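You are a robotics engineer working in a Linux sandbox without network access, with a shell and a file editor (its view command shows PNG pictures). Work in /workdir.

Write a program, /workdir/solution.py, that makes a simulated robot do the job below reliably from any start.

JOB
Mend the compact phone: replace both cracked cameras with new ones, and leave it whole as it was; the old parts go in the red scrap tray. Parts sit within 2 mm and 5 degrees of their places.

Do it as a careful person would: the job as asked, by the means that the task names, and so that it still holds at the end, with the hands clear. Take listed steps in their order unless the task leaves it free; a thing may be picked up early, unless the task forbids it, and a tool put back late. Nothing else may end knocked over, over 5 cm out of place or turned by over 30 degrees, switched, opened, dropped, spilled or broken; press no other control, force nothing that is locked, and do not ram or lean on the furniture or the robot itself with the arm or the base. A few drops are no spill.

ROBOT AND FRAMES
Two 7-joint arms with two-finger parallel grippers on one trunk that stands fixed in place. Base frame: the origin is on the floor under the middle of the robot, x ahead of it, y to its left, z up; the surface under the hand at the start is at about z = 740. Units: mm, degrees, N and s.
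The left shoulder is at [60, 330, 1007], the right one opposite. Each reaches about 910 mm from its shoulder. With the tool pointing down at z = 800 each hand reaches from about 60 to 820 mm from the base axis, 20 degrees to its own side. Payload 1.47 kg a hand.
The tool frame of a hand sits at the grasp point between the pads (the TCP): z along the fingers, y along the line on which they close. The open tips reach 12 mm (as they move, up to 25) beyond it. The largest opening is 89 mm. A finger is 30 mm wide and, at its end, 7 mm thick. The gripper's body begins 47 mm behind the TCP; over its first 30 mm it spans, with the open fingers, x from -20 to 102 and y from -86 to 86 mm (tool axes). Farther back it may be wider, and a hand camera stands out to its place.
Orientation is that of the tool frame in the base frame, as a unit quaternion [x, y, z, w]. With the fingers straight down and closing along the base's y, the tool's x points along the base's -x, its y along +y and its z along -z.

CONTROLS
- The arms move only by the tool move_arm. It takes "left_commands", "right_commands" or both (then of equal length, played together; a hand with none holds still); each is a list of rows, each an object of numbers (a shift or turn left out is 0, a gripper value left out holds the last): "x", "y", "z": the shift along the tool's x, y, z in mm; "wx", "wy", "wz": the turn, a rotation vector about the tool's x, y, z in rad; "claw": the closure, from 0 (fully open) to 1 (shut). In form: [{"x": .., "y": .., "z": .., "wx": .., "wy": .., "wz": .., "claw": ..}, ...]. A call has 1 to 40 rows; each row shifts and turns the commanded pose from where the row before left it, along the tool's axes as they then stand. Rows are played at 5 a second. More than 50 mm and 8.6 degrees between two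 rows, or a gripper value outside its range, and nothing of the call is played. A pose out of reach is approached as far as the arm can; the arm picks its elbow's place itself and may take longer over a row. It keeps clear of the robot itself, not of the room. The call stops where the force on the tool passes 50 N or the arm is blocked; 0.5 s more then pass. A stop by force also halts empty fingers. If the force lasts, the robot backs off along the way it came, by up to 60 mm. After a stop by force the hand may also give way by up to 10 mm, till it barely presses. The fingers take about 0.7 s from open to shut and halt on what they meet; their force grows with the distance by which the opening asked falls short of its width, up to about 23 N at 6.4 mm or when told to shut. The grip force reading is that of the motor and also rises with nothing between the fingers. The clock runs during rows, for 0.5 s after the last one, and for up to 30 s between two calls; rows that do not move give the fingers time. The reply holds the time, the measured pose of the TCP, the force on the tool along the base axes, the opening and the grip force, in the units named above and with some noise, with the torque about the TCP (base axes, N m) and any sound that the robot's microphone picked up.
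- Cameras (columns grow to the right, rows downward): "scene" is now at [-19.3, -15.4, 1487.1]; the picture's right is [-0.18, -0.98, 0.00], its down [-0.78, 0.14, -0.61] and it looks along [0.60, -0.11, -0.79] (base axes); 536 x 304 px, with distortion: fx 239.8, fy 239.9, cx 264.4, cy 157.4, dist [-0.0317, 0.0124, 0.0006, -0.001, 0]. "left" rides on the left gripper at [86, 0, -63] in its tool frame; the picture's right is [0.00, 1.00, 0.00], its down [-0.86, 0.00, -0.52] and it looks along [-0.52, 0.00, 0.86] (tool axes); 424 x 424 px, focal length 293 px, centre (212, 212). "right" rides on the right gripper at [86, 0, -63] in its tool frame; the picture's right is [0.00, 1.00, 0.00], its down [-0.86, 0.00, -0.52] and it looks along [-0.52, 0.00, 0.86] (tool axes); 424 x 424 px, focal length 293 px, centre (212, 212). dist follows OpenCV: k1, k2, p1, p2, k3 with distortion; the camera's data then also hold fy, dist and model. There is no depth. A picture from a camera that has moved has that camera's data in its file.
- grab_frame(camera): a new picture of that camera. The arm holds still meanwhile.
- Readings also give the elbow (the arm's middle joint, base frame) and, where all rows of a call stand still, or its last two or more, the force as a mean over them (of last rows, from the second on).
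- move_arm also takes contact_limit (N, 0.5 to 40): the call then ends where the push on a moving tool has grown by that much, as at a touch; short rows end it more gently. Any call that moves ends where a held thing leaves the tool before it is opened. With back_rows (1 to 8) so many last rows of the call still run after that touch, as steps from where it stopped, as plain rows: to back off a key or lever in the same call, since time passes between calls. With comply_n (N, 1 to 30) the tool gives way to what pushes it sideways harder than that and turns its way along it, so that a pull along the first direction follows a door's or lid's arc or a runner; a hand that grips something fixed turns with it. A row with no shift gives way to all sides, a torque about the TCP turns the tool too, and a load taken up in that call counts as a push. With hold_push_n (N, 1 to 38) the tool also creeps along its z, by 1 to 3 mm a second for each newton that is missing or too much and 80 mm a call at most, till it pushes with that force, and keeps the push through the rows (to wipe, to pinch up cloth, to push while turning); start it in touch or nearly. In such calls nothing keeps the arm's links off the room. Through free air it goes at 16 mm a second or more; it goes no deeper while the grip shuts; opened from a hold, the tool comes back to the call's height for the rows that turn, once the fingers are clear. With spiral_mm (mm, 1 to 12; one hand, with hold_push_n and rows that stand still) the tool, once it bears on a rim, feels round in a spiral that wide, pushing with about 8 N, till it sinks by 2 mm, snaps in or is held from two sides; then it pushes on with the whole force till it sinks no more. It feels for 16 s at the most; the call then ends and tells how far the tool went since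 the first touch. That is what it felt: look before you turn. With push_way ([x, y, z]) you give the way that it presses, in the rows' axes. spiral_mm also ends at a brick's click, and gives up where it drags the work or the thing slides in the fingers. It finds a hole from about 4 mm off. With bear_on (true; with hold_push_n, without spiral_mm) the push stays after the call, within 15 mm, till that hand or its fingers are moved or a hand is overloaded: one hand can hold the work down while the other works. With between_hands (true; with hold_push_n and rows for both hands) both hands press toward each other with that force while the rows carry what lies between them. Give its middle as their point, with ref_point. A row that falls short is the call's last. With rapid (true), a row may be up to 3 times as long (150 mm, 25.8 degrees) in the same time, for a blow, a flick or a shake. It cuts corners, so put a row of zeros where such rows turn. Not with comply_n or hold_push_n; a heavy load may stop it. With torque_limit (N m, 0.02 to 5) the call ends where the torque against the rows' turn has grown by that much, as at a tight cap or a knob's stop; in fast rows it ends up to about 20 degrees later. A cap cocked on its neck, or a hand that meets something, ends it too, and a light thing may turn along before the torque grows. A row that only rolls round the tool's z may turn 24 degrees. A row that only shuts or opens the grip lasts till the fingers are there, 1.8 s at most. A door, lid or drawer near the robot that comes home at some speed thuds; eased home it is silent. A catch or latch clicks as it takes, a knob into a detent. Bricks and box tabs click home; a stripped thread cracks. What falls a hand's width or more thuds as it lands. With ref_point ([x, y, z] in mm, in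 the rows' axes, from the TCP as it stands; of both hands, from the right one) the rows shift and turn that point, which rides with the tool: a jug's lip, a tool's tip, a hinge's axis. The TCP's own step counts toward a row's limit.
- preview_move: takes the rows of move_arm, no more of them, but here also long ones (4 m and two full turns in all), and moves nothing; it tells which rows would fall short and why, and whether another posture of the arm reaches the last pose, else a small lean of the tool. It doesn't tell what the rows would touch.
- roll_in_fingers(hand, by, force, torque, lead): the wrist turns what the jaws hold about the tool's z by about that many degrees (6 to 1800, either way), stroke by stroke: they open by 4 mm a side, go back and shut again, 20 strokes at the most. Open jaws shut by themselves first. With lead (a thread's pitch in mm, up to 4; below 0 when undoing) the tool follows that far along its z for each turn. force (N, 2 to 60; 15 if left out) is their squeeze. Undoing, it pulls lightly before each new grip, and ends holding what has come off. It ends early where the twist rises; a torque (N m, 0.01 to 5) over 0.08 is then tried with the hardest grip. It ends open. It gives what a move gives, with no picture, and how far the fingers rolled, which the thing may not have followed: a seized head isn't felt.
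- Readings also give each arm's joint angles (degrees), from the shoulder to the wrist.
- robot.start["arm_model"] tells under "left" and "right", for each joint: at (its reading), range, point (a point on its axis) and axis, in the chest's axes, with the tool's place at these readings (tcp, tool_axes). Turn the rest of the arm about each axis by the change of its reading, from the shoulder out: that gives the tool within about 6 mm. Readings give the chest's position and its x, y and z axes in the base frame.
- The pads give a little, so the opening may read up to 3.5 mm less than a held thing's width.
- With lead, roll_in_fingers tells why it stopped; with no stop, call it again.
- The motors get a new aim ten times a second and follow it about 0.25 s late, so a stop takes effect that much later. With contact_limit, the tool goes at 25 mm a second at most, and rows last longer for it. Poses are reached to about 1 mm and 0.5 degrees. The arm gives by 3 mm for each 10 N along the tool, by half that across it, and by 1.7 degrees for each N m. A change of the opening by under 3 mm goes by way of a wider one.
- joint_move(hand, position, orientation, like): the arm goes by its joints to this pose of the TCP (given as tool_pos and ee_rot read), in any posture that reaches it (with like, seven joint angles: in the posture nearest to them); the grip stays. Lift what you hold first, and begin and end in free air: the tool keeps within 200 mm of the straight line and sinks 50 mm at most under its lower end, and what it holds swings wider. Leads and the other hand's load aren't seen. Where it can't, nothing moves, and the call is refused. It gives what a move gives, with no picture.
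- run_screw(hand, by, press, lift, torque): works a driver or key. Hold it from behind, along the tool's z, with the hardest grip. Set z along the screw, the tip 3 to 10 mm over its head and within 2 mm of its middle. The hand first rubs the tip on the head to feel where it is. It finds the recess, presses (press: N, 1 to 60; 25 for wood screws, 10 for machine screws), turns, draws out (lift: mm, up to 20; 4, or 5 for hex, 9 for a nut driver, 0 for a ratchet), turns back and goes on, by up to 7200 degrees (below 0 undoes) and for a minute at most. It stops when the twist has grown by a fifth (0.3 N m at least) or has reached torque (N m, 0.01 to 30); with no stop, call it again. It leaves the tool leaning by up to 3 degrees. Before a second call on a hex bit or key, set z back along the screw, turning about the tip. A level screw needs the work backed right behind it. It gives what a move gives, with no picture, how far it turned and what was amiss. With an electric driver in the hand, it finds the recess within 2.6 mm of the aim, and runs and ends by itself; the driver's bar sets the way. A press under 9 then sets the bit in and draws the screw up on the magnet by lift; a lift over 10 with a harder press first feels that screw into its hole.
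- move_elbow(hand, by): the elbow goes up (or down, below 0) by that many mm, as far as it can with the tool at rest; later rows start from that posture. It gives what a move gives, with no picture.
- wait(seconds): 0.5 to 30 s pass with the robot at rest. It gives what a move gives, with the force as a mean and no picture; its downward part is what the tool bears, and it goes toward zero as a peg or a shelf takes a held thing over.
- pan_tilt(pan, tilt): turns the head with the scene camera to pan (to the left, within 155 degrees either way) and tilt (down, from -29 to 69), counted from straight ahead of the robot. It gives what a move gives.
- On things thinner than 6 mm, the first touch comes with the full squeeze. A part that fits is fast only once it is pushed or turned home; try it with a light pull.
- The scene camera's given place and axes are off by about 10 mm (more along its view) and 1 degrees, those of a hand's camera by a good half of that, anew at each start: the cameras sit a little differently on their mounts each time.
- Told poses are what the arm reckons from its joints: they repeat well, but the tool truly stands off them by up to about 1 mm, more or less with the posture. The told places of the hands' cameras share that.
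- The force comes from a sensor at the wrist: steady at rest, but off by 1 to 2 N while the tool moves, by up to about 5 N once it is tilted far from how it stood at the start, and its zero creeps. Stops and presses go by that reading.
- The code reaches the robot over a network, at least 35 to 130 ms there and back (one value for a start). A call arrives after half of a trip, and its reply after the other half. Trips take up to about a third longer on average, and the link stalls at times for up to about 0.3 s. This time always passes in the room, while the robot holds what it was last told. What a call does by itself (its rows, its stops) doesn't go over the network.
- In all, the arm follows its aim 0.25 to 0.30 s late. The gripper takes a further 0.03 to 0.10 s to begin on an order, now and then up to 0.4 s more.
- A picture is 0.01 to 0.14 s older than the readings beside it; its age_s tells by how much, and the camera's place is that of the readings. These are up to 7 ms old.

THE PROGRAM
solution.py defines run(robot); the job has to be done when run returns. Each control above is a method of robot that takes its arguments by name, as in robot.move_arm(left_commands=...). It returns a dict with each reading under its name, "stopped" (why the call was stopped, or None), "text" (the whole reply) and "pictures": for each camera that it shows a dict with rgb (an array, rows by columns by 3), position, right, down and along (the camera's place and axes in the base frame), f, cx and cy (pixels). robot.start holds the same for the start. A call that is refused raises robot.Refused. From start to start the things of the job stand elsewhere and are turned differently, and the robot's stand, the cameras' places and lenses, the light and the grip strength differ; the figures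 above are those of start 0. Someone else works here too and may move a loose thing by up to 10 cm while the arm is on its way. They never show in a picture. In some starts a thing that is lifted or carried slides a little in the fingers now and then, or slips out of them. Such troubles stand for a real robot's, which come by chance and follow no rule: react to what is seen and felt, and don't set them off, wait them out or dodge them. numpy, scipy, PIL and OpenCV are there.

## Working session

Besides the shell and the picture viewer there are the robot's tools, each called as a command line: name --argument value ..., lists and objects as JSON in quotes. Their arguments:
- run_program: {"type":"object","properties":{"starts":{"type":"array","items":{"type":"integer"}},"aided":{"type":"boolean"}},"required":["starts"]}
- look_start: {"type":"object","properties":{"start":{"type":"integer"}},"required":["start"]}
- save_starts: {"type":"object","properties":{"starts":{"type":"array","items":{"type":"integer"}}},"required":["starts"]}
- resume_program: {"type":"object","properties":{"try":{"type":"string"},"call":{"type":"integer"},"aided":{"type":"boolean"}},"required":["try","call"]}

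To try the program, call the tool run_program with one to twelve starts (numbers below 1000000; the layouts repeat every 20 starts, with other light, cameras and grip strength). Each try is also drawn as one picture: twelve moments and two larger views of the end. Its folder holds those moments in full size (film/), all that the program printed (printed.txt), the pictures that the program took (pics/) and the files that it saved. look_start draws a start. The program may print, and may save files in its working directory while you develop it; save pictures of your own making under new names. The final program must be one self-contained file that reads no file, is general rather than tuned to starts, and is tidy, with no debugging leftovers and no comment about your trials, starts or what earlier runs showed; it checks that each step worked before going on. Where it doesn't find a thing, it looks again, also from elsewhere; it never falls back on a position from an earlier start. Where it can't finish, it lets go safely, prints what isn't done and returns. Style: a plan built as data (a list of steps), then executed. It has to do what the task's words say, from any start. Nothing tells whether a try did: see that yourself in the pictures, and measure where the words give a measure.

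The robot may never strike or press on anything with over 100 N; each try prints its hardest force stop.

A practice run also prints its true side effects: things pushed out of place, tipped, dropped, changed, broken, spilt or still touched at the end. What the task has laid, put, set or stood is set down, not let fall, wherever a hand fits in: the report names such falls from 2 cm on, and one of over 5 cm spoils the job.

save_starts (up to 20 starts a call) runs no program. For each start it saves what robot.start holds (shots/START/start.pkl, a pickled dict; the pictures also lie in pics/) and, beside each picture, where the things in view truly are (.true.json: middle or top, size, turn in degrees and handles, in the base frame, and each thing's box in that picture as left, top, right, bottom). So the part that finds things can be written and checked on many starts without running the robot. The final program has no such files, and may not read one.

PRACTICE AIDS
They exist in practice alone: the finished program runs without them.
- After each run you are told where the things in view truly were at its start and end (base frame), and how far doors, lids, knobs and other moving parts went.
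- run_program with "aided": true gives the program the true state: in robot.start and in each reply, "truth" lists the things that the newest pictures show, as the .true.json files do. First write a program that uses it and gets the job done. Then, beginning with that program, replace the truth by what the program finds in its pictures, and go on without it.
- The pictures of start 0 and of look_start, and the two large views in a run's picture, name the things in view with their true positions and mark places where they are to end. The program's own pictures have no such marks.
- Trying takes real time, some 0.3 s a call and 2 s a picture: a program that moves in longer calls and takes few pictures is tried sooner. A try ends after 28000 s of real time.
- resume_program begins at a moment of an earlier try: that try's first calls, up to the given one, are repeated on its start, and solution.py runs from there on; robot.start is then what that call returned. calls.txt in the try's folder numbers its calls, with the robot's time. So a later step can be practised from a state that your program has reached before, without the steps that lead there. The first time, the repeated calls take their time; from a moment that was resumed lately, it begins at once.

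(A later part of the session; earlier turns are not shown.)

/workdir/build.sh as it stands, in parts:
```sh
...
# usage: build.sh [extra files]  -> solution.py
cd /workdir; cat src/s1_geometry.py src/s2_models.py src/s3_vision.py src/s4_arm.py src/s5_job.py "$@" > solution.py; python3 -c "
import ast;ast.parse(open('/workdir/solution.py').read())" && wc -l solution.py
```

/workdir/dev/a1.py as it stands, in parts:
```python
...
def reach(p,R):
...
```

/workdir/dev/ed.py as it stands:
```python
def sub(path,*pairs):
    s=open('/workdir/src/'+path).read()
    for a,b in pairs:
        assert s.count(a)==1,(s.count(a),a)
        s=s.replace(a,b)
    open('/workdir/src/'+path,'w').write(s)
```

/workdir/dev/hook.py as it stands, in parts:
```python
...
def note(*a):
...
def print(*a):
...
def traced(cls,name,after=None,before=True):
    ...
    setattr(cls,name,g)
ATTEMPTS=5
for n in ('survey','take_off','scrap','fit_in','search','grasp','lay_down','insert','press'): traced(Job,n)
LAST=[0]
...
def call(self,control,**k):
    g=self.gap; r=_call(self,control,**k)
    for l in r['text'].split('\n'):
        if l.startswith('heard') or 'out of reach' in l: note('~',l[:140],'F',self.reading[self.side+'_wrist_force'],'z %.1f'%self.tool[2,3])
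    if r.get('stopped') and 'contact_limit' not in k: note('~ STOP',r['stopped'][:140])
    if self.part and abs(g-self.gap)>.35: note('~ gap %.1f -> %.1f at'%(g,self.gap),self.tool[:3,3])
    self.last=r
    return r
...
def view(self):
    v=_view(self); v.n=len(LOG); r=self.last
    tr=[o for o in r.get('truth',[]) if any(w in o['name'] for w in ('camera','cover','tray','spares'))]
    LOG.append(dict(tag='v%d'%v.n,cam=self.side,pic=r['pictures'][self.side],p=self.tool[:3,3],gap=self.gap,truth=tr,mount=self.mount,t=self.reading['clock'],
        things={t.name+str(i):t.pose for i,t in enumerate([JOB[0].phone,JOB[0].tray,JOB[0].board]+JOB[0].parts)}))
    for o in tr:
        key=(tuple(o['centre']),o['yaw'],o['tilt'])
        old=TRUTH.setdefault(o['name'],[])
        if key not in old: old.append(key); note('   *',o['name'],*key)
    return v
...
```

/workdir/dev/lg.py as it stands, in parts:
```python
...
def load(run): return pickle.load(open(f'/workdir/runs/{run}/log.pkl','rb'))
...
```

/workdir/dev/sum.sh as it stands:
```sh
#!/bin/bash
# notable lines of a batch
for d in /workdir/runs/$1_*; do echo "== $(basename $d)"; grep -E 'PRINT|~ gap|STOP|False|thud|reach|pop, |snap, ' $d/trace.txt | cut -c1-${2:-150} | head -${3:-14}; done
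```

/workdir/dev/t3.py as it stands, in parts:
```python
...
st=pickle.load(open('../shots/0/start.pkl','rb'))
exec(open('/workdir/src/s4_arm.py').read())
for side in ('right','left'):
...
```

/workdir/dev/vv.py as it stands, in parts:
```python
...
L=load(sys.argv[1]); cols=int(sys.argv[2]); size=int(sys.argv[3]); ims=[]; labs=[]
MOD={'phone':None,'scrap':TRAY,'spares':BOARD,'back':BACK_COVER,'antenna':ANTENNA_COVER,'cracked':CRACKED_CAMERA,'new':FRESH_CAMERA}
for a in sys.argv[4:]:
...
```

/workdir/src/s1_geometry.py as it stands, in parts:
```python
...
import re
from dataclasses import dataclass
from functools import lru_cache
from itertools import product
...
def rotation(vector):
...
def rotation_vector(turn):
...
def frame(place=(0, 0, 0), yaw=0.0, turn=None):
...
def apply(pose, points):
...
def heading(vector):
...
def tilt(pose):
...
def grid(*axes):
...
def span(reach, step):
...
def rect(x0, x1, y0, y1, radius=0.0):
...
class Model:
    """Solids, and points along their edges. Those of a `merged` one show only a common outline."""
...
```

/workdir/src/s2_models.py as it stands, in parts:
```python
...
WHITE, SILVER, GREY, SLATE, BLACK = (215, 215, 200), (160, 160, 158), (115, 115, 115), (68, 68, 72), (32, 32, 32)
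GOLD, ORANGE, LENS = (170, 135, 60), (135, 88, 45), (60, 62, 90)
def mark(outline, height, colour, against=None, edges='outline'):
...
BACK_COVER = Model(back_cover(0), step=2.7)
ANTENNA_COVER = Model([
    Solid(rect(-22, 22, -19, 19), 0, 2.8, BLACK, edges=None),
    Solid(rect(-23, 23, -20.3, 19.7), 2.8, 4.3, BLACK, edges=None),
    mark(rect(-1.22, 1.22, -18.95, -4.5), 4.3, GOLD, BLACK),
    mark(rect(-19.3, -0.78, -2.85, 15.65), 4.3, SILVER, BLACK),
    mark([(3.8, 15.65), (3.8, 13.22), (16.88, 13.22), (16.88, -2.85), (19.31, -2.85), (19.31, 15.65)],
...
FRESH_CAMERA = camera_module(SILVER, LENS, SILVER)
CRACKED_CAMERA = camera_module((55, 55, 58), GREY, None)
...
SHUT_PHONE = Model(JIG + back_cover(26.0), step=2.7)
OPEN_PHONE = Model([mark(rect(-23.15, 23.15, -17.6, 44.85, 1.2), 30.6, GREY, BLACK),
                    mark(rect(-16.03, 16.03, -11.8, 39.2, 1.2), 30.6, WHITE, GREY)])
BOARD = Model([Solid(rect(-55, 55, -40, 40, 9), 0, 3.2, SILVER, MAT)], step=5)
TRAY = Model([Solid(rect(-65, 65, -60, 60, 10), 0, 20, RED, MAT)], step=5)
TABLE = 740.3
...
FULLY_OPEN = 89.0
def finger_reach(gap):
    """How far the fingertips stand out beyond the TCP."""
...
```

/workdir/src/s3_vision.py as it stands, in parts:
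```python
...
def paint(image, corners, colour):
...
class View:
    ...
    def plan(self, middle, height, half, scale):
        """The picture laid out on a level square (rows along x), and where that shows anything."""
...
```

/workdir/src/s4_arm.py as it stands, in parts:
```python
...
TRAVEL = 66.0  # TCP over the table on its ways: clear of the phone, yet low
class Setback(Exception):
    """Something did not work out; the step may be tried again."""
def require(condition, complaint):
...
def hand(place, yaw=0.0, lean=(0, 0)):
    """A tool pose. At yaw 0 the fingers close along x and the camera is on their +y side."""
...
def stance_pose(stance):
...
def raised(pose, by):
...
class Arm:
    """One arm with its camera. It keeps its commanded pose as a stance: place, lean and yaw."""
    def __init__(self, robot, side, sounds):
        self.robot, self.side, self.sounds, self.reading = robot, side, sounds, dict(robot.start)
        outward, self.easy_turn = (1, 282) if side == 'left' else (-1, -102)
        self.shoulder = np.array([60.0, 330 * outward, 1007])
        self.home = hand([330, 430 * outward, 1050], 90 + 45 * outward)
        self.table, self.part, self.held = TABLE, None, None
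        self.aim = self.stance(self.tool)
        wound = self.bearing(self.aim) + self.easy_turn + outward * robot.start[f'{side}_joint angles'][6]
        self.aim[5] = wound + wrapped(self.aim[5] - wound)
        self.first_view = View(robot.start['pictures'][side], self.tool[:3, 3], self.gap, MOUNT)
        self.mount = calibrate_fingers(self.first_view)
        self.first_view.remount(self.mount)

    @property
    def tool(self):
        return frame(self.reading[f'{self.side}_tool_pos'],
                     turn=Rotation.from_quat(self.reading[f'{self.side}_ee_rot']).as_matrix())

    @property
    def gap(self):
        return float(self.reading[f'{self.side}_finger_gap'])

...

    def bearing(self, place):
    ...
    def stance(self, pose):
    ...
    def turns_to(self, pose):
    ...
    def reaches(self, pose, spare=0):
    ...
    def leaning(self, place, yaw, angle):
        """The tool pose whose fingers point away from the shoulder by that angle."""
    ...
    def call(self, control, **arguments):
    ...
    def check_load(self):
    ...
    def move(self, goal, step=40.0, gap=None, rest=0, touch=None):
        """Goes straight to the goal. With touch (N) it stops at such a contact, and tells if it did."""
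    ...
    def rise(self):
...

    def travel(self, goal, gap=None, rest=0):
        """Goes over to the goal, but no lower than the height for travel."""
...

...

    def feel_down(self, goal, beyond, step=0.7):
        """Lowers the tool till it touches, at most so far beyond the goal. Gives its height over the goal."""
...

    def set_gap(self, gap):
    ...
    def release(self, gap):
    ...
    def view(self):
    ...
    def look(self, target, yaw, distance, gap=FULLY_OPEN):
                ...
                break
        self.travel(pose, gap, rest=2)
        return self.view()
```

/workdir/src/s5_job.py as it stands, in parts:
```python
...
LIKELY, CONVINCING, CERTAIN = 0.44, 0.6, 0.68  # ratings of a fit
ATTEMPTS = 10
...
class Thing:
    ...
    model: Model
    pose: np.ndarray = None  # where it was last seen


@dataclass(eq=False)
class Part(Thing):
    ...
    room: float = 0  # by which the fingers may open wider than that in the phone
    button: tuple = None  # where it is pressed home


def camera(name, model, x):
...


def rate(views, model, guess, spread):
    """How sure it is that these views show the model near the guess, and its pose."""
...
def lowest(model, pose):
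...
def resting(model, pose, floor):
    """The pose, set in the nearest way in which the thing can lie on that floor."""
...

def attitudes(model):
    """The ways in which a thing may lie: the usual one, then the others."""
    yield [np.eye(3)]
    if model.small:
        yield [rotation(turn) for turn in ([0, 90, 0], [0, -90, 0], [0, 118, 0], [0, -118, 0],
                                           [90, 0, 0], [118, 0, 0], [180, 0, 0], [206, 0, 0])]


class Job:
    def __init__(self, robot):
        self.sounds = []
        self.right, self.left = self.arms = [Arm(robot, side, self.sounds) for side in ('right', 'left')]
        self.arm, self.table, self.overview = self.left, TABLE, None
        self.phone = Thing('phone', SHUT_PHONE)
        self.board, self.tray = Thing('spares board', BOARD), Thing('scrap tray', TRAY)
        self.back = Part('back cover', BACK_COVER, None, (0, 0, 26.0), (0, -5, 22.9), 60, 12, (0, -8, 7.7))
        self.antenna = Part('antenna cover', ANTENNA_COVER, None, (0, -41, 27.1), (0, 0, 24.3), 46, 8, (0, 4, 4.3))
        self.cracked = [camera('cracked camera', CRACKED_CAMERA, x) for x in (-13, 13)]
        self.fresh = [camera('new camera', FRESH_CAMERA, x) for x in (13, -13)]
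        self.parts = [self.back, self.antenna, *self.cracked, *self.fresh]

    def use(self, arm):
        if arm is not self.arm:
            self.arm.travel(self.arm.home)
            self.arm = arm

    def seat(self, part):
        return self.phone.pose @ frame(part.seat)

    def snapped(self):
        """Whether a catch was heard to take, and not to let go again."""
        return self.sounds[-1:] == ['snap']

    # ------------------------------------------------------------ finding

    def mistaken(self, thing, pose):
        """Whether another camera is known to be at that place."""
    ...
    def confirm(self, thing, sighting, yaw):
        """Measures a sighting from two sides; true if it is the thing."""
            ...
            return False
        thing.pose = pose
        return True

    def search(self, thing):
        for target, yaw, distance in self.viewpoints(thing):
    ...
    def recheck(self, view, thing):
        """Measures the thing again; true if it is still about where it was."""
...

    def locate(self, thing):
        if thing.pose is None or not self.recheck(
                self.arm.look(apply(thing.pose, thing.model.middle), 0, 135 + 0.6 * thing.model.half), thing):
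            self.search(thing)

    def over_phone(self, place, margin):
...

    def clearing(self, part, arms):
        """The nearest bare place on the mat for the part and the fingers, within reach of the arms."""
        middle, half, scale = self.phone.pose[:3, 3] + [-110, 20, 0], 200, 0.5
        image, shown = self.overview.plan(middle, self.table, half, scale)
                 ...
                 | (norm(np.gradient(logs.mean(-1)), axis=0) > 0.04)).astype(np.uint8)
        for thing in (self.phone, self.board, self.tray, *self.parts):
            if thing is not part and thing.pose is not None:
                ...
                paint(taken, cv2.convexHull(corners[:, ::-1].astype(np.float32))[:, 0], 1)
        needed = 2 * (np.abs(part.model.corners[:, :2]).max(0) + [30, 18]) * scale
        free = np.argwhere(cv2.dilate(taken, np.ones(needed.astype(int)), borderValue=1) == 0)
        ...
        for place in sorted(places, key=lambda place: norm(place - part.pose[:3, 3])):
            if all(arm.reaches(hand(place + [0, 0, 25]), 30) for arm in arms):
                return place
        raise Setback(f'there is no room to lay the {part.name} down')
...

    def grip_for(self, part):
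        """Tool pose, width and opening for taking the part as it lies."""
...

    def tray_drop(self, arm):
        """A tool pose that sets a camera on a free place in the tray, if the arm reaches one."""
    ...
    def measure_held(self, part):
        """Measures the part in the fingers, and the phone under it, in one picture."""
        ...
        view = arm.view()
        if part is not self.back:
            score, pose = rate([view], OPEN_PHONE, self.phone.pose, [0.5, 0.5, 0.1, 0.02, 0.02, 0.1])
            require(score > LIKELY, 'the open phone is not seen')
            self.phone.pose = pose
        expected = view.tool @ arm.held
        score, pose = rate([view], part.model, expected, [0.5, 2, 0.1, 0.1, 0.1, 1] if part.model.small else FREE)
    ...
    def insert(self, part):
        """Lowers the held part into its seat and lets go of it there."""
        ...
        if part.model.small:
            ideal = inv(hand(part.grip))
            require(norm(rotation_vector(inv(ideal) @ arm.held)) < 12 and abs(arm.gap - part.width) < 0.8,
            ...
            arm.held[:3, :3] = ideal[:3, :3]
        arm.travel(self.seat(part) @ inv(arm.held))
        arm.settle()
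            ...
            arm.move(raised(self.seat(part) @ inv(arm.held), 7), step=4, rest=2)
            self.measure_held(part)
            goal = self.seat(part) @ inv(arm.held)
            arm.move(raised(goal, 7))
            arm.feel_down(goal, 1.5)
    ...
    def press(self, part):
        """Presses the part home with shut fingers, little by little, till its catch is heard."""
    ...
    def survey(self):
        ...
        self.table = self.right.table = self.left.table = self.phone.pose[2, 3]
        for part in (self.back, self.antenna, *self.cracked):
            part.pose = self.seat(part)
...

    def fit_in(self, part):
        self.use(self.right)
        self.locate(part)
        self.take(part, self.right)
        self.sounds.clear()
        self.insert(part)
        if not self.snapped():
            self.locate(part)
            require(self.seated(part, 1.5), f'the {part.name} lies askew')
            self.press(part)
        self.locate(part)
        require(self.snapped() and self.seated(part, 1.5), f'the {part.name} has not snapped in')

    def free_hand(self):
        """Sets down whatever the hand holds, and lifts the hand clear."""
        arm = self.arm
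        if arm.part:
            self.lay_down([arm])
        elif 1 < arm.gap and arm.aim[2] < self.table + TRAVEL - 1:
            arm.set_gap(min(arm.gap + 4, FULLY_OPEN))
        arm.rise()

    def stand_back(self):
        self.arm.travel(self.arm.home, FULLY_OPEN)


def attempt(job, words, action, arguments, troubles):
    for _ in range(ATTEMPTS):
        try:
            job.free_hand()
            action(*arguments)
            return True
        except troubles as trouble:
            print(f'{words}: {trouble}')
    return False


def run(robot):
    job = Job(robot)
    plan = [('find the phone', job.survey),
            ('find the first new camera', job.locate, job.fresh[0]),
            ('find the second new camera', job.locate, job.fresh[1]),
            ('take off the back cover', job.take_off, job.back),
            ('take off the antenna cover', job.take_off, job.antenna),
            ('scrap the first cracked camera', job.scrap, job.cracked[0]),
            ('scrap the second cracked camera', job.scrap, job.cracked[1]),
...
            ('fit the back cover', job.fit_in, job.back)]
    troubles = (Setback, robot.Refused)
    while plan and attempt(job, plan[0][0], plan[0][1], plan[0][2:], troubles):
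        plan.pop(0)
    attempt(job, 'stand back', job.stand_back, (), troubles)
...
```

View /tmp/s.png

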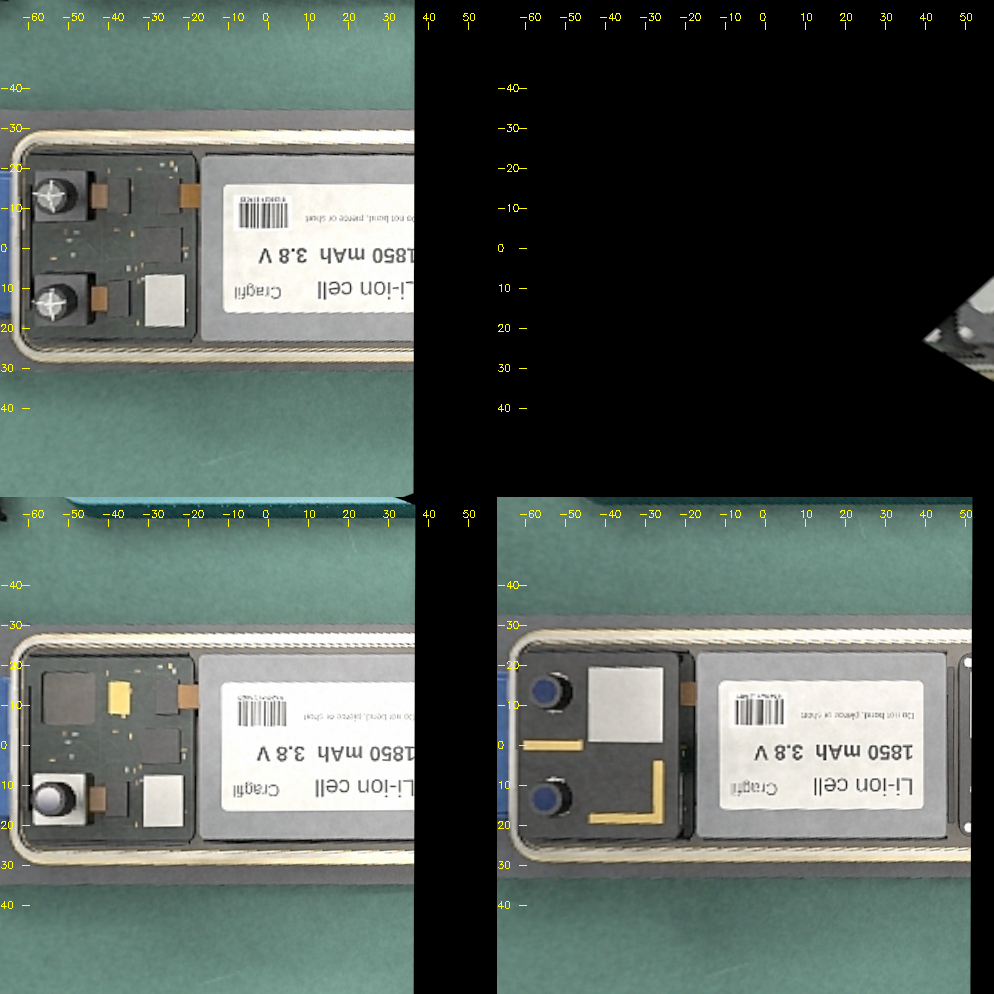

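```bash
cd /workdir/dev && python3 - <<'EOF'
from ed import sub
sub('s2_models.py',
("""OPEN_PHONE = Model([mark(rect(-23.15, 23.15, -17.6, 44.85, 1.2), 30.6, GREY, BLACK),
                    mark(rect(-16.03, 16.03, -11.8, 39.2, 1.2), 30.6, WHITE, GREY)])
""","""BATTERY = Model([mark(rect(-23.15, 23.15, -31.2, 31.25, 1.2), 4.1, GREY, BLACK),
                 mark(rect(-16.03, 16.03, -25.4, 25.6, 1.2), 4.1, WHITE, GREY),
                 mark(rect(-12.8, -5.3, -21.1, -8.9), 4.1, GREY, WHITE),
                 mark(rect(-16, -10, -36.4, -31.3), 2.2, ORANGE, BLACK),
                 mark(rect(-17.5, -8.5, -42, -36.4), 0, BLACK, edges=None)])
LANDMARK = Model(BATTERY.solids[:2])
"""))
s=open('/workdir/src/s4_arm.py').read()
sub('s4_arm.py',
(s[s.index("        outward, self.easy_turn"):s.index("        self.aim[5] = wound")],
"""        self.outward, self.easy_turn = (1, 282) if side == 'left' else (-1, -102)
        self.shoulder = np.array([60.0, 330 * self.outward, 1007])
        self.home = hand([330, 430 * self.outward, 1050], 90 + 45 * self.outward)
        self.table, self.part, self.held = TABLE, None, None
        self.aim = self.stance(self.tool)
        wound = self.bearing(self.aim) + self.easy_turn + self.outward * self.joints[6]
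"""),
("""    @property
    def push(self):""","""    @property
    def joints(self):
        return list(self.reading[f'{self.side}_joint angles'])

    @property
    def push(self):"""),
(s[s.index("    def travel(self"):s.index("    def feel_down")],
'''    def head_for(self, goal, gap=None, rest=0):
        """Goes over to the goal as far as it can, but no lower than the height for travel."""
        self.rise()
        swung_round = abs(self.joints[0] + self.outward * self.bearing(self.aim)) > 80
        if not self.part and (swung_round or self.joints[3] < 10):
            self.unfold()
        self.move(raised(goal, max(self.table + TRAVEL - goal[2, 3], 0)), 25 if self.part else 40, gap, rest)

    def travel(self, goal, gap=None, rest=0):
        self.head_for(goal, gap, rest)
        require(norm((self.tool - goal)[:2, 3]) < 5, 'the hand does not get to its place')

    def by_joints(self, pose, posture):
        self.call(self.robot.joint_move, hand=self.side, position=pose[:3, 3].tolist(),
                  orientation=Rotation.from_matrix(pose[:3, :3]).as_quat().tolist(), like=posture)

    def unfold(self):
        """Takes up a posture with the elbow up, from which the whole workplace is reached."""
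        ready = hand([520, 300 * self.outward, 980])
        with suppress(self.robot.Refused):
            self.by_joints(ready, [0, 15, 0, 90, 0, 75, 90 * self.outward])
            self.aim = self.stance(ready)

    def settle(self):
        """Takes out the small drift that stopped moves leave between the aim and the tool."""
        self.by_joints(stance_pose(self.aim), self.joints)
        self.check_load()

'''),
("        self.travel(pose, gap, rest=2)\n        return self.view()","        self.head_for(pose, gap, rest=2)\n        return self.view()"),
)
sub('s1_geometry.py',("from dataclasses import dataclass\n","from contextlib import suppress\nfrom dataclasses import dataclass\n"))

s=open('/workdir/src/s5_job.py').read()
def part(a,b): return s[s.index(a):s.index(b)]
sub('s5_job.py',
("""    pose: np.ndarray = None  # where it was last seen
""","""    pose: np.ndarray = None  # where it was last seen
    doubtful: bool = False  # its height has to be measured anew
"""),
("""    button: tuple = None  # where it is pressed home
""","""    button: tuple = None  # where it is pressed home
    fast: bool = False  # snapped into the phone, to stay there
"""),
("return Part(name, model, None, (x, -52.72, 25.7), (0, 0, 26.0), 13, 6, (0, 0, 9.0))",
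 "return Part(name, model, seat=(x, -52.72, 25.7), grip=(0, 0, 26.0), width=13, room=6, button=(0, 0, 9.0))"),
(part("def attitudes(model)","class Job:"),'''def attitudes(model):
    """The ways in which a thing may lie: the usual one, then the others."""
    yield [np.eye(3)]
    if model.small:
        yield [rotation(turn) for turn in ([0, 90, 0], [0, -90, 0], [0, 118, 0], [0, -118, 0],
                                           [90, 0, 0], [118, 0, 0], [180, 0, 0])]
    elif model in (BACK_COVER, ANTENNA_COVER, BATTERY):
        yield [rotation(angle * axis) for axis in np.eye(3)[:2] for angle in span(48, 12) if angle]


def level_frame(pose):
    """A level frame at a camera, with y to the side that is to be lifted if the camera is not upright."""
    side = pose[:3, 2] if 45 < tilt(pose) < 150 else pose[:3, 1]
    return frame(pose[:3, 3], heading(side) - 90)


def grips(part, seated):
    """Tool poses for taking the part as it lies, the best first, each with the width between the pads."""
    pose, height = part.pose, part.grip[2]
    if not part.model.small:
        pose = frame(pose[:3, 3], heading(pose[:3, 0])) if tilt(pose) < 3 else pose
        for shift, yaw in product((0, 1, -1), (0, 180)):
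            yield pose @ hand(np.add(part.grip, [0, 0.35 * part.model.half * shift, 0]), yaw), part.width
        return
    level, upright = level_frame(pose), tilt(pose) < 45
    for yaw, shift in [] if seated else product((0, 180) if upright else (0, 180, 90, -90),
                                                (0, 9, -9) if upright else (9, 0, -9)):
        corners = apply(inv(level @ frame(yaw=yaw)) @ pose, part.model.corners)
        low, high = corners.min(0), corners.max(0)
        middle = apply(inv(level @ frame(yaw=yaw)) @ pose, [0, 0, 2.1])[1]
        yield level @ frame(yaw=yaw) @ hand([(low[0] + high[0]) / 2, middle + shift, low[2] + height]), high[0] - low[0]
    for yaw, shift in product(range(0, 360, 45), (0, 9, -9)) if upright else []:
        yield level @ frame(yaw=yaw) @ hand([0, shift, height + 3.2]), 8.7  # by its barrel


'''),
(part("        self.sounds = []\n","    def seat(self"),'''        self.sounds, self.freed, self.failed_grips = [], 0, []
        self.right, self.left = self.arms = [Arm(robot, side, self.sounds) for side in ('right', 'left')]
        self.arm, self.table, self.overview, self.undisturbed = self.left, TABLE, None, True
        self.phone = Thing('phone', SHUT_PHONE)
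        self.board, self.tray = Thing('spares board', BOARD), Thing('scrap tray', TRAY)
        self.back = Part('back cover', BACK_COVER, seat=(0, 0, 26.0), grip=(0, -5, 22.9),
                         width=60, room=12, button=(0, -8, 7.7))
        self.antenna = Part('antenna cover', ANTENNA_COVER, seat=(0, -41, 27.1), grip=(0, 0, 24.3),
                            width=46, room=8, button=(0, 4, 4.3))
        self.battery = Part('battery', BATTERY, seat=(0, 13.6, 26.5), grip=(0, -6, 24.9),
                            width=46.3, room=7, button=(0, -6, 4.1), fast=True)
        self.cracked = [camera('cracked camera', CRACKED_CAMERA, x) for x in (-13, 13)]
        self.fresh = [camera('new camera', FRESH_CAMERA, x) for x in (13, -13)]
        self.parts = [self.back, self.antenna, self.battery, *self.cracked, *self.fresh]
        self.things = [self.phone, self.board, self.tray, *self.parts]

    def use(self, arm):
        if arm is not self.arm:
            self.arm.travel(self.arm.home)
            self.arm = arm
            arm.unfold()

    def others(self, part):
        return [thing for thing in self.things if thing is not part and thing.pose is not None]

'''),
("""    # ------------------------------------------------------------ finding
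""",'''    def jolted(self):
        """Whether, since this was last asked, more catches let go than were meant to."""
        loosened = self.sounds.count('pop') - self.sounds.count('snap') > self.freed
        self.sounds.clear()
        self.freed = 0
        if loosened:
            self.undisturbed = False
            for part in self.parts:
                part.fast = False
        return loosened

    def doubt(self):
        for part in self.parts:
            part.doubtful = True

    # ------------------------------------------------------------ finding
'''),
("""        thing.pose = pose
        return True

    def search""","""        thing.pose, thing.doubtful = pose, False
        return True

    def search"""),
("""    def locate(self, thing):
""","""    def locate(self, thing):
        if thing.pose is not None and thing.doubtful and self.confirm(thing, thing.pose, 0):
            return
"""),
(part("    def clearing(self","        middle, half, scale"),'''    def clearing(self, part, arms, shunned):
        """The nearest bare place on the mat for the part and the fingers, within reach of the arms."""
'''),
(part("        for thing in (self.phone, self.board, self.tray, *self.parts):","        needed = 2"),
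'''        for thing in self.others(part):
            corners = (apply(thing.pose, thing.model.corners)[:, :2] - middle[:2] + half) * scale
            paint(taken, cv2.convexHull(corners[:, ::-1].astype(np.float32))[:, 0], 1)
'''),
("""            if all(arm.reaches(hand(place + [0, 0, 25]), 30) for arm in arms):
""","""            if (all(arm.reaches(hand(place + [0, 0, 25]), 30) for arm in arms)
                    and all(norm(place - other) > 60 for other in shunned)):
"""),
(part("    def grip_for(self","    def tray_drop"),'''    def obstruction(self, part, grip, opening):
        """How far other things would stand up between the fingertips' level and their own tops."""
        across = np.outer((-1, 1), opening / 2 + np.array([0, 4, 8])).ravel()
        tips, depth = apply(grip, grid(span(16, 4), across, [finger_reach(opening)])), 0
        for thing in self.others(part):
            local = apply(inv(thing.pose), tips)
            for solid in thing.model.solids:
                under = (local @ solid.walls.T < solid.offsets[:-2]).all(1)
                depth = (solid.high[0, 2] - local[under, 2]).max(initial=depth)
        return depth

    def grip_for(self, part, arm):
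        """The best tool pose for that arm to take the part, with the width and opening; or None."""
        seated = self.seated(part, 2)
        rooms = [part.room] if self.over_phone(part.pose[:3, 3], 0) else [15, part.room]
        choices = [(grip, width, width + room) for grip, width in grips(part, seated) for room in rooms
                   if arm.turns_to(grip) and arm.reaches(grip)]
        return min(choices, default=None, key=lambda choice: (
            0 if seated else sum(np.abs(choice[0] - failed).max() < 1.5 and np.abs(choice[0] - failed)[:3, :3].max() < 0.2
                                 for failed in self.failed_grips),
            0 if seated else int(self.obstruction(part, choice[0], choice[2]) / 1.5)))

    def hover(self, part):
        """Brings the open hand over the part and measures it from there. Gives the grip and its width."""
        arm, seen_from = self.arm, None
        for _ in range(6):
            choice = self.grip_for(part, arm)
            require(choice, f'the {part.name} lies out of reach')
            grip, width, opening = choice
            if seen_from is not None and np.abs((grip - seen_from) @ np.diag([20, 20, 20, 1])).max() < 4:
                arm.travel(grip, opening if abs(opening - arm.gap) > 3 else None)
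                return grip, width
            arm.travel(grip, opening)
            arm.settle()
            seen_from = grip
            if not self.recheck(arm.view(), part):
                self.search(part)
                seen_from = None
        raise Setback(f'the {part.name} does not stay in one place')

    def grasp(self, part):
        arm = self.arm
        grip, width = self.hover(part)
        self.failed_grips.append(grip)
        require(arm.feel_down(grip, 0, step=1) < 2.5, f'the fingers do not get down to the {part.name}')
        arm.set_gap(0)
        require(width - 5.5 < arm.gap < width + 3, f'the fingers missed the {part.name}')
        self.freed += self.seated(part, 2)
        arm.part, arm.held, part.fast = part, inv(arm.tool) @ part.pose, False
        arm.held[1, 3] = (inv(grip) @ part.pose)[1, 3]
        arm.move(raised(stance_pose(arm.aim), 6), step=1.5)
        arm.rise()
        self.failed_grips.pop()

    def well_held(self, part):
        """Whether the part is held so that it can be set into the phone."""
        error = hand(part.grip) @ self.arm.held
        return norm(rotation_vector(error)) < 12 and norm(error[:3, 3]) < 4 and abs(self.arm.gap - part.width) < 0.9

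    def take(self, part, arm):
        """Gets the part into that hand, well held unless it is scrap; if need be by way of the mat."""
        for _ in range(6):
            self.use(arm if self.grip_for(part, arm) else self.left if arm is self.right else self.right)
            self.grasp(part)
            if self.arm is arm and (part in self.cracked or self.well_held(part)):
                return
            self.lay_down([arm, self.arm])
            self.locate(part)
        raise Setback(f'the {part.name} cannot be gripped as it has to be')

    def set_down_pose(self, place):
        """The tool pose that sets the held part square on the place, or tips a fallen new camera toward upright."""
        arm, part = self.arm, self.arm.part
        goal = frame(place) @ inv(arm.held)
        if part.model.small:
            yaw = heading(level_frame(hand(place) @ arm.held)[:3, 0])
            goal = hand(place, -yaw)
            if part in self.fresh and tilt(part.pose) > 45 and abs(yaw) < 15:
                goal = arm.leaning(place, arm.bearing(place) - 90, 60)
            goal[:2, 3] += (place - (goal @ arm.held)[:3, 3])[:2]
        tips = apply(goal, grid((-14.3, 15.85), (0,), (finger_reach(arm.gap) - 0.8,)))
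        return raised(goal, self.table - min(lowest(part.model, goal @ arm.held), *tips[:, 2]))

    def lay_down(self, arms):
        """Sets what the hand holds on a bare place of the mat that those arms reach."""
        arm, part, tried = self.arm, self.arm.part, []
        while len(tried) < 3:
            tried.append(self.clearing(part, arms, tried))
            goal = self.set_down_pose(tried[-1])
            arm.travel(goal)
            if arm.feel_down(goal, 4, step=1.2) < 3:
                break
        arm.release(max(arm.gap, part.width) + 12)
        part.pose, part.doubtful = resting(part.model, part.pose, self.table), tilt(part.pose) > 10

'''),
("""        if part is not self.back:
            score, pose = rate([view], OPEN_PHONE, self.phone.pose, [0.5, 0.5, 0.1, 0.02, 0.02, 0.1])
            require(score > LIKELY, 'the open phone is not seen')
            self.phone.pose = pose
""","""        if part is not self.back and self.undisturbed:
            score, pose = rate([view], LANDMARK, self.seat(self.battery), [0.5, 0.5, 0.1, 0.02, 0.02, 0.1])
            if score > LIKELY:
                self.phone.pose = pose @ inv(frame(self.battery.seat))
"""),
(part("            ideal = inv(hand(part.grip))","        arm.travel(self.seat(part) @ inv(arm.held))"),
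"""            arm.held[:3, :3] = inv(hand(part.grip))[:3, :3]
"""),
("""            self.measure_held(part)
""","""            self.measure_held(part)
            require(not part.model.small or self.well_held(part), f'the {part.name} has to be gripped anew')
"""),
("for part in (self.back, self.antenna, *self.cracked):","for part in (self.back, self.antenna, self.battery, *self.cracked):"),
(part("    def fit_in(self","    def free_hand"),'''    def fit_in(self, part):
        if part.fast:
            return
        self.use(self.right)
        self.locate(part)
        if self.seated(part, 1.5):
            self.press(part)
        if not self.snapped():
            self.take(part, self.right)
            self.insert(part)
        if not self.snapped():
            self.locate(part)
            require(self.seated(part, 1.5), f'the {part.name} lies askew')
            self.press(part)
        self.locate(part)
        require(self.snapped() and self.seated(part, 1.5), f'the {part.name} has not snapped in')
        part.fast = True

'''),
(s[s.index("    def free_hand"):],'''    def free_hand(self):
        """Sets down whatever the hand holds, and lifts the hand clear."""
        arm = self.arm
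        if arm.part:
            self.lay_down([arm])
        elif 1 < arm.gap and arm.aim[2] < self.table + TRAVEL - 1:
            arm.set_gap(min(arm.gap + 4, FULLY_OPEN))
        arm.rise()

    def stand_back(self):
        self.arm.travel(self.arm.home, FULLY_OPEN)


def execute(job, plan, reopening, troubles):
    """Works through the plan and gives the steps that are left. A step that fails is tried
    again; if a knock loosens parts, the work starts anew at the step that opens the phone."""
    at, setbacks = 0, [0] * len(plan)
    while at < len(plan) and setbacks[at] < ATTEMPTS:
        words, action, *arguments = plan[at]
        try:
            job.free_hand()
            action(*arguments)
            at += 1
        except troubles as trouble:
            print(f'{words}: {trouble}')
            setbacks[at] += 1
            job.doubt()
        if job.jolted() and at >= reopening:
            print(f'{words}: other parts were heard to come loose')
            at = reopening
            setbacks[at] += 1
    return plan[at:]


def run(robot):
    job, troubles = Job(robot), (Setback, robot.Refused)
    survey = [('find the phone', job.survey),
              ('find the first new camera', job.locate, job.fresh[0]),
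              ('find the second new camera', job.locate, job.fresh[1])]
    repair = [('take off the back cover', job.take_off, job.back),
              ('take off the antenna cover', job.take_off, job.antenna),
              ('scrap the first cracked camera', job.scrap, job.cracked[0]),
              ('scrap the second cracked camera', job.scrap, job.cracked[1]),
              ('see that the battery is fast', job.fit_in, job.battery),
              ('fit the first new camera', job.fit_in, job.fresh[0]),
              ('fit the second new camera', job.fit_in, job.fresh[1]),
              ('fit the antenna cover', job.fit_in, job.antenna),
              ('fit the back cover', job.fit_in, job.back),
              ('see that the first cracked camera is in the tray', job.scrap, job.cracked[0]),
              ('see that the second cracked camera is in the tray', job.scrap, job.cracked[1])]
    undone = execute(job, survey + repair, len(survey), troubles)
    undone += execute(job, [('stand back', job.stand_back)], 1, troubles)
    print('Not done: ' + '; '.join(step[0] for step in undone) if undone else 'The phone is mended.')
'''),
)
EOF
python3 - <<'EOF'
s=open('/workdir/dev/hook.py').read()
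s=s.replace("ATTEMPTS=5","ATTEMPTS=6")
s=s.replace("for n in ('survey',","traced(Arm,'unfold',lambda s,r:s.joints,False)\nfor n in ('survey',")
s=s.replace("('camera','cover','tray','spares')","('camera','cover','tray','spares','battery')").replace("gap=self.gap,truth=tr,","gap=self.gap,joints=self.joints,bearing=self.bearing(self.aim),truth=tr,")
s=s.replace("if l.startswith('heard') or 'out of reach' in l: note('~',l[:140],","if l.startswith('heard') or 'out of reach' in l: note('~',l.replace('approached as far as the arm can:','')[:90],")
open('/workdir/dev/hook.py','w').write(s)
s=open('/workdir/dev/vv.py').read().replace("'back':BACK_COVER","'battery':BATTERY,'back':BACK_COVER"); open('/workdir/dev/vv.py','w').write(s)
EOF
cd /workdir && ./build.sh dev/hook.py
```

```text
1257 solution.py
```

run_program --starts '[105,23,17]' --aided true

```text
start 105: the program ran to its end; ended at 317 s after 239 calls; force stops 0; side effects: none; picture: runs/028_start105/film.png
truly, at the start (base frame, mm): fresh camera middle [528.0, -224.0, 755.0], turned -100.0 degrees; fresh camera middle [577.0, -233.0, 755.0], turned -100.0 degrees; back cover middle [680.0, -50.0, 771.0], turned -90.0 degrees; cracked camera middle [667.0, -97.0, 771.0], turned -90.0 degrees; cracked camera middle [693.0, -97.0, 771.0], turned -90.0 degrees; mend scrap top [730.0, 185.0, 744.0], turned -90.0 degrees; spares board middle [552.0, -233.0, 745.0], turned -100.0 degrees; red scrap tray middle [730.0, 185.0, 750.0], turned -90.0 degrees; front cover middle [588.0, 460.0, 749.0], turned -90.0 degrees
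truly, at the end (base frame, mm): back cover middle [680.0, -50.0, 771.0], turned -90.0 degrees; mend scrap top [731.0, 184.0, 744.0], turned -90.0 degrees; front cover middle [588.0, 460.0, 749.0], turned -90.0 degrees; spares board middle [552.0, -233.0, 745.0], turned -100.0 degrees
The phone is mended.
cpu 19 clock   317  pics 52

start 23: the program ran to its end; ended at 325 s after 248 calls; force stops 0; side effects: none; picture: runs/028_start23/film.png
truly, at the start (base frame, mm): fresh camera middle [527.0, -85.0, 755.0], turned -84.0 degrees; fresh camera middle [577.0, -80.0, 755.0], turned -84.0 degrees; back cover middle [680.0, 50.0, 771.0], turned -90.0 degrees; mend scrap top [730.0, 285.0, 744.0], turned -90.0 degrees; spares board middle [553.0, -87.0, 745.0], turned -84.0 degrees
truly, at the end (base frame, mm): antenna cover middle [680.0, 9.0, 770.0], turned -90.0 degrees; back cover middle [680.0, 50.0, 771.0], turned -90.0 degrees; cracked camera middle [706.0, 314.0, 748.0], turned -90.0 degrees; cracked camera middle [700.0, 277.0, 748.0], turned -90.0 degrees; mend scrap top [730.0, 285.0, 744.0], turned -90.0 degrees; front cover middle [588.0, 560.0, 749.0], turned -90.0 degrees
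The phone is mended.
cpu 19 clock   325  pics 52

start 17: the program ran to its end; ended at 400 s after 325 calls; force stops 0; side effects: none; picture: runs/028_start17/film.png
truly, at the start (base frame, mm): fresh camera middle [569.0, -188.0, 755.0], turned -59.0 degrees; fresh camera middle [612.0, -162.0, 755.0], turned -59.0 degrees; back cover middle [680.0, -50.0, 771.0], turned -90.0 degrees; cracked camera middle [667.0, -97.0, 771.0], turned -90.0 degrees; cracked camera middle [693.0, -97.0, 771.0], turned -90.0 degrees; mend scrap top [730.0, 185.0, 744.0], turned -90.0 degrees; spares board middle [593.0, -179.0, 745.0], turned -59.0 degrees; red scrap tray middle [730.0, 185.0, 750.0], turned -90.0 degrees; front cover middle [588.0, 460.0, 749.0], turned -90.0 degrees; screen window middle [670.0, 428.0, 752.0], turned -90.0 degrees
truly, at the end (base frame, mm): back cover middle [680.0, -50.0, 771.0], turned -90.0 degrees; mend scrap top [730.0, 185.0, 744.0], turned -90.0 degrees; front cover middle [588.0, 460.0, 749.0], turned -90.0 degrees
take off the antenna cover: other parts were heard to come loose
scrap the second cracked camera: the fingers missed the cracked camera
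The phone is mended.
cpu 29 clock   400  pics 72
```

```bash
cd /workdir && dev/sum.sh 028; grep -h unfold runs/028*/trace.txt; cd dev; python3 - <<'EOF'
from lg import *
import glob
for d in sorted(glob.glob('/workdir/runs/028_*')):
    L=load(d.split('/')[-1]); J=np.array([[e['joints'][0]+(1 if e['cam']=='left' else -1)*e['bearing'],*e['joints'][1:]] for e in L]); print(J.min(0).round(),J.max(0).round(),J[:8,:3].round().tolist())
EOF
```

```text
== 028_start105
  212   ~ gap 13.2 -> 12.8 at [ 667.1 -102.7  796.5]
  317 PRINT The phone is mended.
== 028_start17
   82   ~ heard: pop, pop F [-0.4, 0.7, 0.1] z 792.4
   84   ~ gap 46.4 -> 46.0 at [680.4 -91.3 797.5]
   96 PRINT take off the antenna cover: other parts were heard to come loose
  117  ~ gap 8.8 -> 8.4 at [691.6 155.1 806.3]
  138 PRINT scrap the second cracked camera: the fingers missed the cracked camera
  289   ~ gap 13.2 -> 12.8 at [ 667.5 -102.   805.9]
  400 PRINT The phone is mended.
== 028_start23
  325 PRINT The phone is mended.
    8  unfold -> [6.3, -2.0, -2.5, 117.1, -0.1, 64.9, -86.0]
    9  unfold -> [-10.2, -2.2, 13.8, 117.2, 0.6, 64.8, -86.8]
    6  unfold -> [7.2, -2.1, -3.4, 117.2, 0.0, 64.7, -86.2]
  108  unfold -> [2.8, -1.9, 1.0, 116.9, -0.1, 65.2, 94.0]
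  167  unfold -> [2.3, -2.1, 1.5, 117.1, 0.0, 64.9, -86.3]
[ -15.   14.    0.   42.  -17.   32. -125.] [ -0.  69.  18. 126.  -0.  83.   0.] [[-5.0, 37.0, 8.0], [-4.0, 48.0, 7.0], [-10.0, 47.0, 16.0], [-9.0, 50.0, 16.0], [-4.0, 49.0, 8.0], [-7.0, 34.0, 11.0], [-5.0, 16.0, 5.0], [-4.0, 22.0, 4.0]]
[ -24.   24.    5.   42.  -27.   32. -115.] [ -3.  69.  27. 115.  -7.  82.   3.] [[-8.0, 51.0, 19.0], [-11.0, 50.0, 18.0], [-16.0, 50.0, 27.0], [-14.0, 54.0, 26.0], [-11.0, 51.0, 18.0], [-14.0, 35.0, 22.0], [-16.0, 27.0, 18.0], [-16.0, 24.0, 17.0]]
[ -16.   22.    0.   39.  -15.   26. -108.] [ -0.  67.  17. 118.  -0.  76. 122.] [[-5.0, 40.0, 8.0], [-5.0, 53.0, 8.0], [-6.0, 62.0, 16.0], [-8.0, 57.0, 16.0], [-5.0, 54.0, 8.0], [-6.0, 37.0, 11.0], [-8.0, 26.0, 9.0], [-7.0, 29.0, 8.0]]
```

```bash
cd /workdir; ls; ls runs | tail -20; cat build.sh; wc -l src/*.py dev/hook.py; cat dev/sum.sh; cat dev/hook.py
```

```text
bak
build.sh
dev
pics
runs
shots
solution.py
src
start0
023_start23
023_start27
023_start30
024_start100
024_start101
024_start102
024_start103
024_start104
024_start105
024_start106
024_start107
024_start108
024_start109
024_start110
024_start111
026_start23
027_start23
028_start105
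028_start17
028_start23
#!/bin/bash
# usage: build.sh [extra files]  -> solution.py
cd /workdir; cat src/s1_geometry.py src/s2_models.py src/s3_vision.py src/s4_arm.py src/s5_job.py "$@" > solution.py; python3 -c "
import ast;ast.parse(open('/workdir/solution.py').read())" && wc -l solution.py
  157 src/s1_geometry.py
   73 src/s2_models.py
  213 src/s3_vision.py
  182 src/s4_arm.py
  546 src/s5_job.py
   86 dev/hook.py
 1257 total
#!/bin/bash
# notable lines of a batch
for d in /workdir/runs/$1_*; do echo "== $(basename $d)"; grep -E 'PRINT|~ gap|STOP|False|thud|reach|pop, |snap, ' $d/trace.txt | cut -c1-${2:-150} | head -${3:-14}; done


# ================= development only
import pickle, time, traceback, builtins
np.set_printoptions(suppress=True, precision=1, linewidth=220)
LOG=[]; TXT=[]; JOB=[None]; DEPTH=[0]; TRUTH={}
def note(*a):
    j=JOB[0]; t=max(x.reading['clock'] for x in j.arms) if j else 0
    TXT.append('%5.0f '%t+' '*DEPTH[0]+' '.join(str(x) for x in a))
SEEN=set()
def print(*a):
    note('PRINT',*a)
    if a not in SEEN: builtins.print(*a)
    SEEN.add(a)
def show(x):
    if isinstance(x,Thing): return x.name
    if isinstance(x,Arm): return x.side
    if isinstance(x,np.ndarray) and x.shape==(4,4): return 'T(%.1f %.1f %.1f y%.1f t%.1f)'%(*x[:3,3],heading(x[:3,0]),tilt(x))
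    if isinstance(x,(float,np.floating)): return '%.2f'%x
    if isinstance(x,View): return 'v%d'%getattr(x,'n',-1)
    if isinstance(x,(list,tuple)): return '['+' '.join(show(y) for y in x[:4])+']'
    if isinstance(x,Model): return [k for k,v in globals().items() if v is x][0]
    return str(x)
def traced(cls,name,after=None,before=True):
    f=getattr(cls,name)
    def g(self,*a,**k):
        if before: note(name,*[show(x) for x in a]); DEPTH[0]+=1
        try: r=f(self,*a,**k)
        finally:
            if before: DEPTH[0]-=1
        if after: note(name,'->',after(self,r,*a))
        return r
    setattr(cls,name,g)
ATTEMPTS=6
traced(Arm,'unfold',lambda s,r:s.joints,False)
for n in ('survey','take_off','scrap','fit_in','search','grasp','lay_down','insert','press'): traced(Job,n)
LAST=[0]
_rate=rate; RATES=[]
def rate(*a):
    r=_rate(*a); RATES.append(r[0]); return r
def best(): 
    b=max(RATES) if RATES else -1; RATES.clear(); return '%.2f'%b
def rel(self,t):
    s=show(t.pose) if t.pose is not None else 'None'
    if isinstance(t,Part) and t.pose is not None and misplacement(t.model,t.pose,self.seat(t))<8:
        d=inv(self.seat(t))@t.pose; s+=' seat %s y%.1f mis %.2f'%(d[:3,3],heading(d[:3,0]),misplacement(t.model,t.pose,self.seat(t)))
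    return s
traced(Job,'recheck',lambda s,r,v,t:'%s %s %s %s %s'%(t.name,show(v),r,best(),rel(s,t)),False)
traced(Job,'confirm',lambda s,r,t,*a:'%s %s %s %s'%(t.name,r,best(),rel(s,t)),False)
traced(Job,'sightings',lambda s,r,v,t,*a:(best(),'%s %s %s'%(t.name,show(v),show(r[:2])))[1],False)
traced(Job,'measure_held',lambda s,r,p:'%s %s held %s rot %s phone %s'%(np.round(RATES,2).tolist(),best(),(hand(p.grip)@s.arm.held)[:3,3].round(2).tolist(),rotation_vector(hand(p.grip)@s.arm.held),show(s.phone.pose)),False)
traced(Arm,'feel_down',lambda s,r,g,*a:'%.2f xy %s F %s gap %.1f'%(r,(s.tool-g)[:2,3],s.reading[s.side+'_wrist_force'],s.gap),False)
traced(Arm,'set_gap',lambda s,r,g:'%.1f F %s'%(s.gap,s.reading[s.side+'_wrist_force']),False)
_call=Arm.call
def call(self,control,**k):
    g=self.gap; r=_call(self,control,**k)
    for l in r['text'].split('\n'):
        if l.startswith('heard') or 'out of reach' in l: note('~',l.replace('approached as far as the arm can:','')[:90],'F',self.reading[self.side+'_wrist_force'],'z %.1f'%self.tool[2,3])
    if r.get('stopped') and 'contact_limit' not in k: note('~ STOP',r['stopped'][:140])
    if self.part and abs(g-self.gap)>.35: note('~ gap %.1f -> %.1f at'%(g,self.gap),self.tool[:3,3])
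    self.last=r
    return r
Arm.call=call
_view=Arm.view
def view(self):
    v=_view(self); v.n=len(LOG); r=self.last
    tr=[o for o in r.get('truth',[]) if any(w in o['name'] for w in ('camera','cover','tray','spares','battery'))]
    LOG.append(dict(tag='v%d'%v.n,cam=self.side,pic=r['pictures'][self.side],p=self.tool[:3,3],gap=self.gap,joints=self.joints,bearing=self.bearing(self.aim),truth=tr,mount=self.mount,t=self.reading['clock'],
        things={t.name+str(i):t.pose for i,t in enumerate([JOB[0].phone,JOB[0].tray,JOB[0].board]+JOB[0].parts)}))
    for o in tr:
        key=(tuple(o['centre']),o['yaw'],o['tilt'])
        old=TRUTH.setdefault(o['name'],[])
        if key not in old: old.append(key); note('   *',o['name'],*key)
    return v
Arm.view=view
_init=Job.__init__
def init(self,robot): _init(self,robot); JOB[0]=self
Job.__init__=init
_run=run
def run(robot):
    t=time.time()
    try: _run(robot)
    except Exception: print(traceback.format_exc())
    finally:
        builtins.print('cpu %.0f'%time.process_time(),'clock',TXT[-1][:6],'pics',len(LOG))
        pickle.dump(LOG,open('log.pkl','wb')); open('trace.txt','w').write('\n'.join(TXT)+'\n')
```

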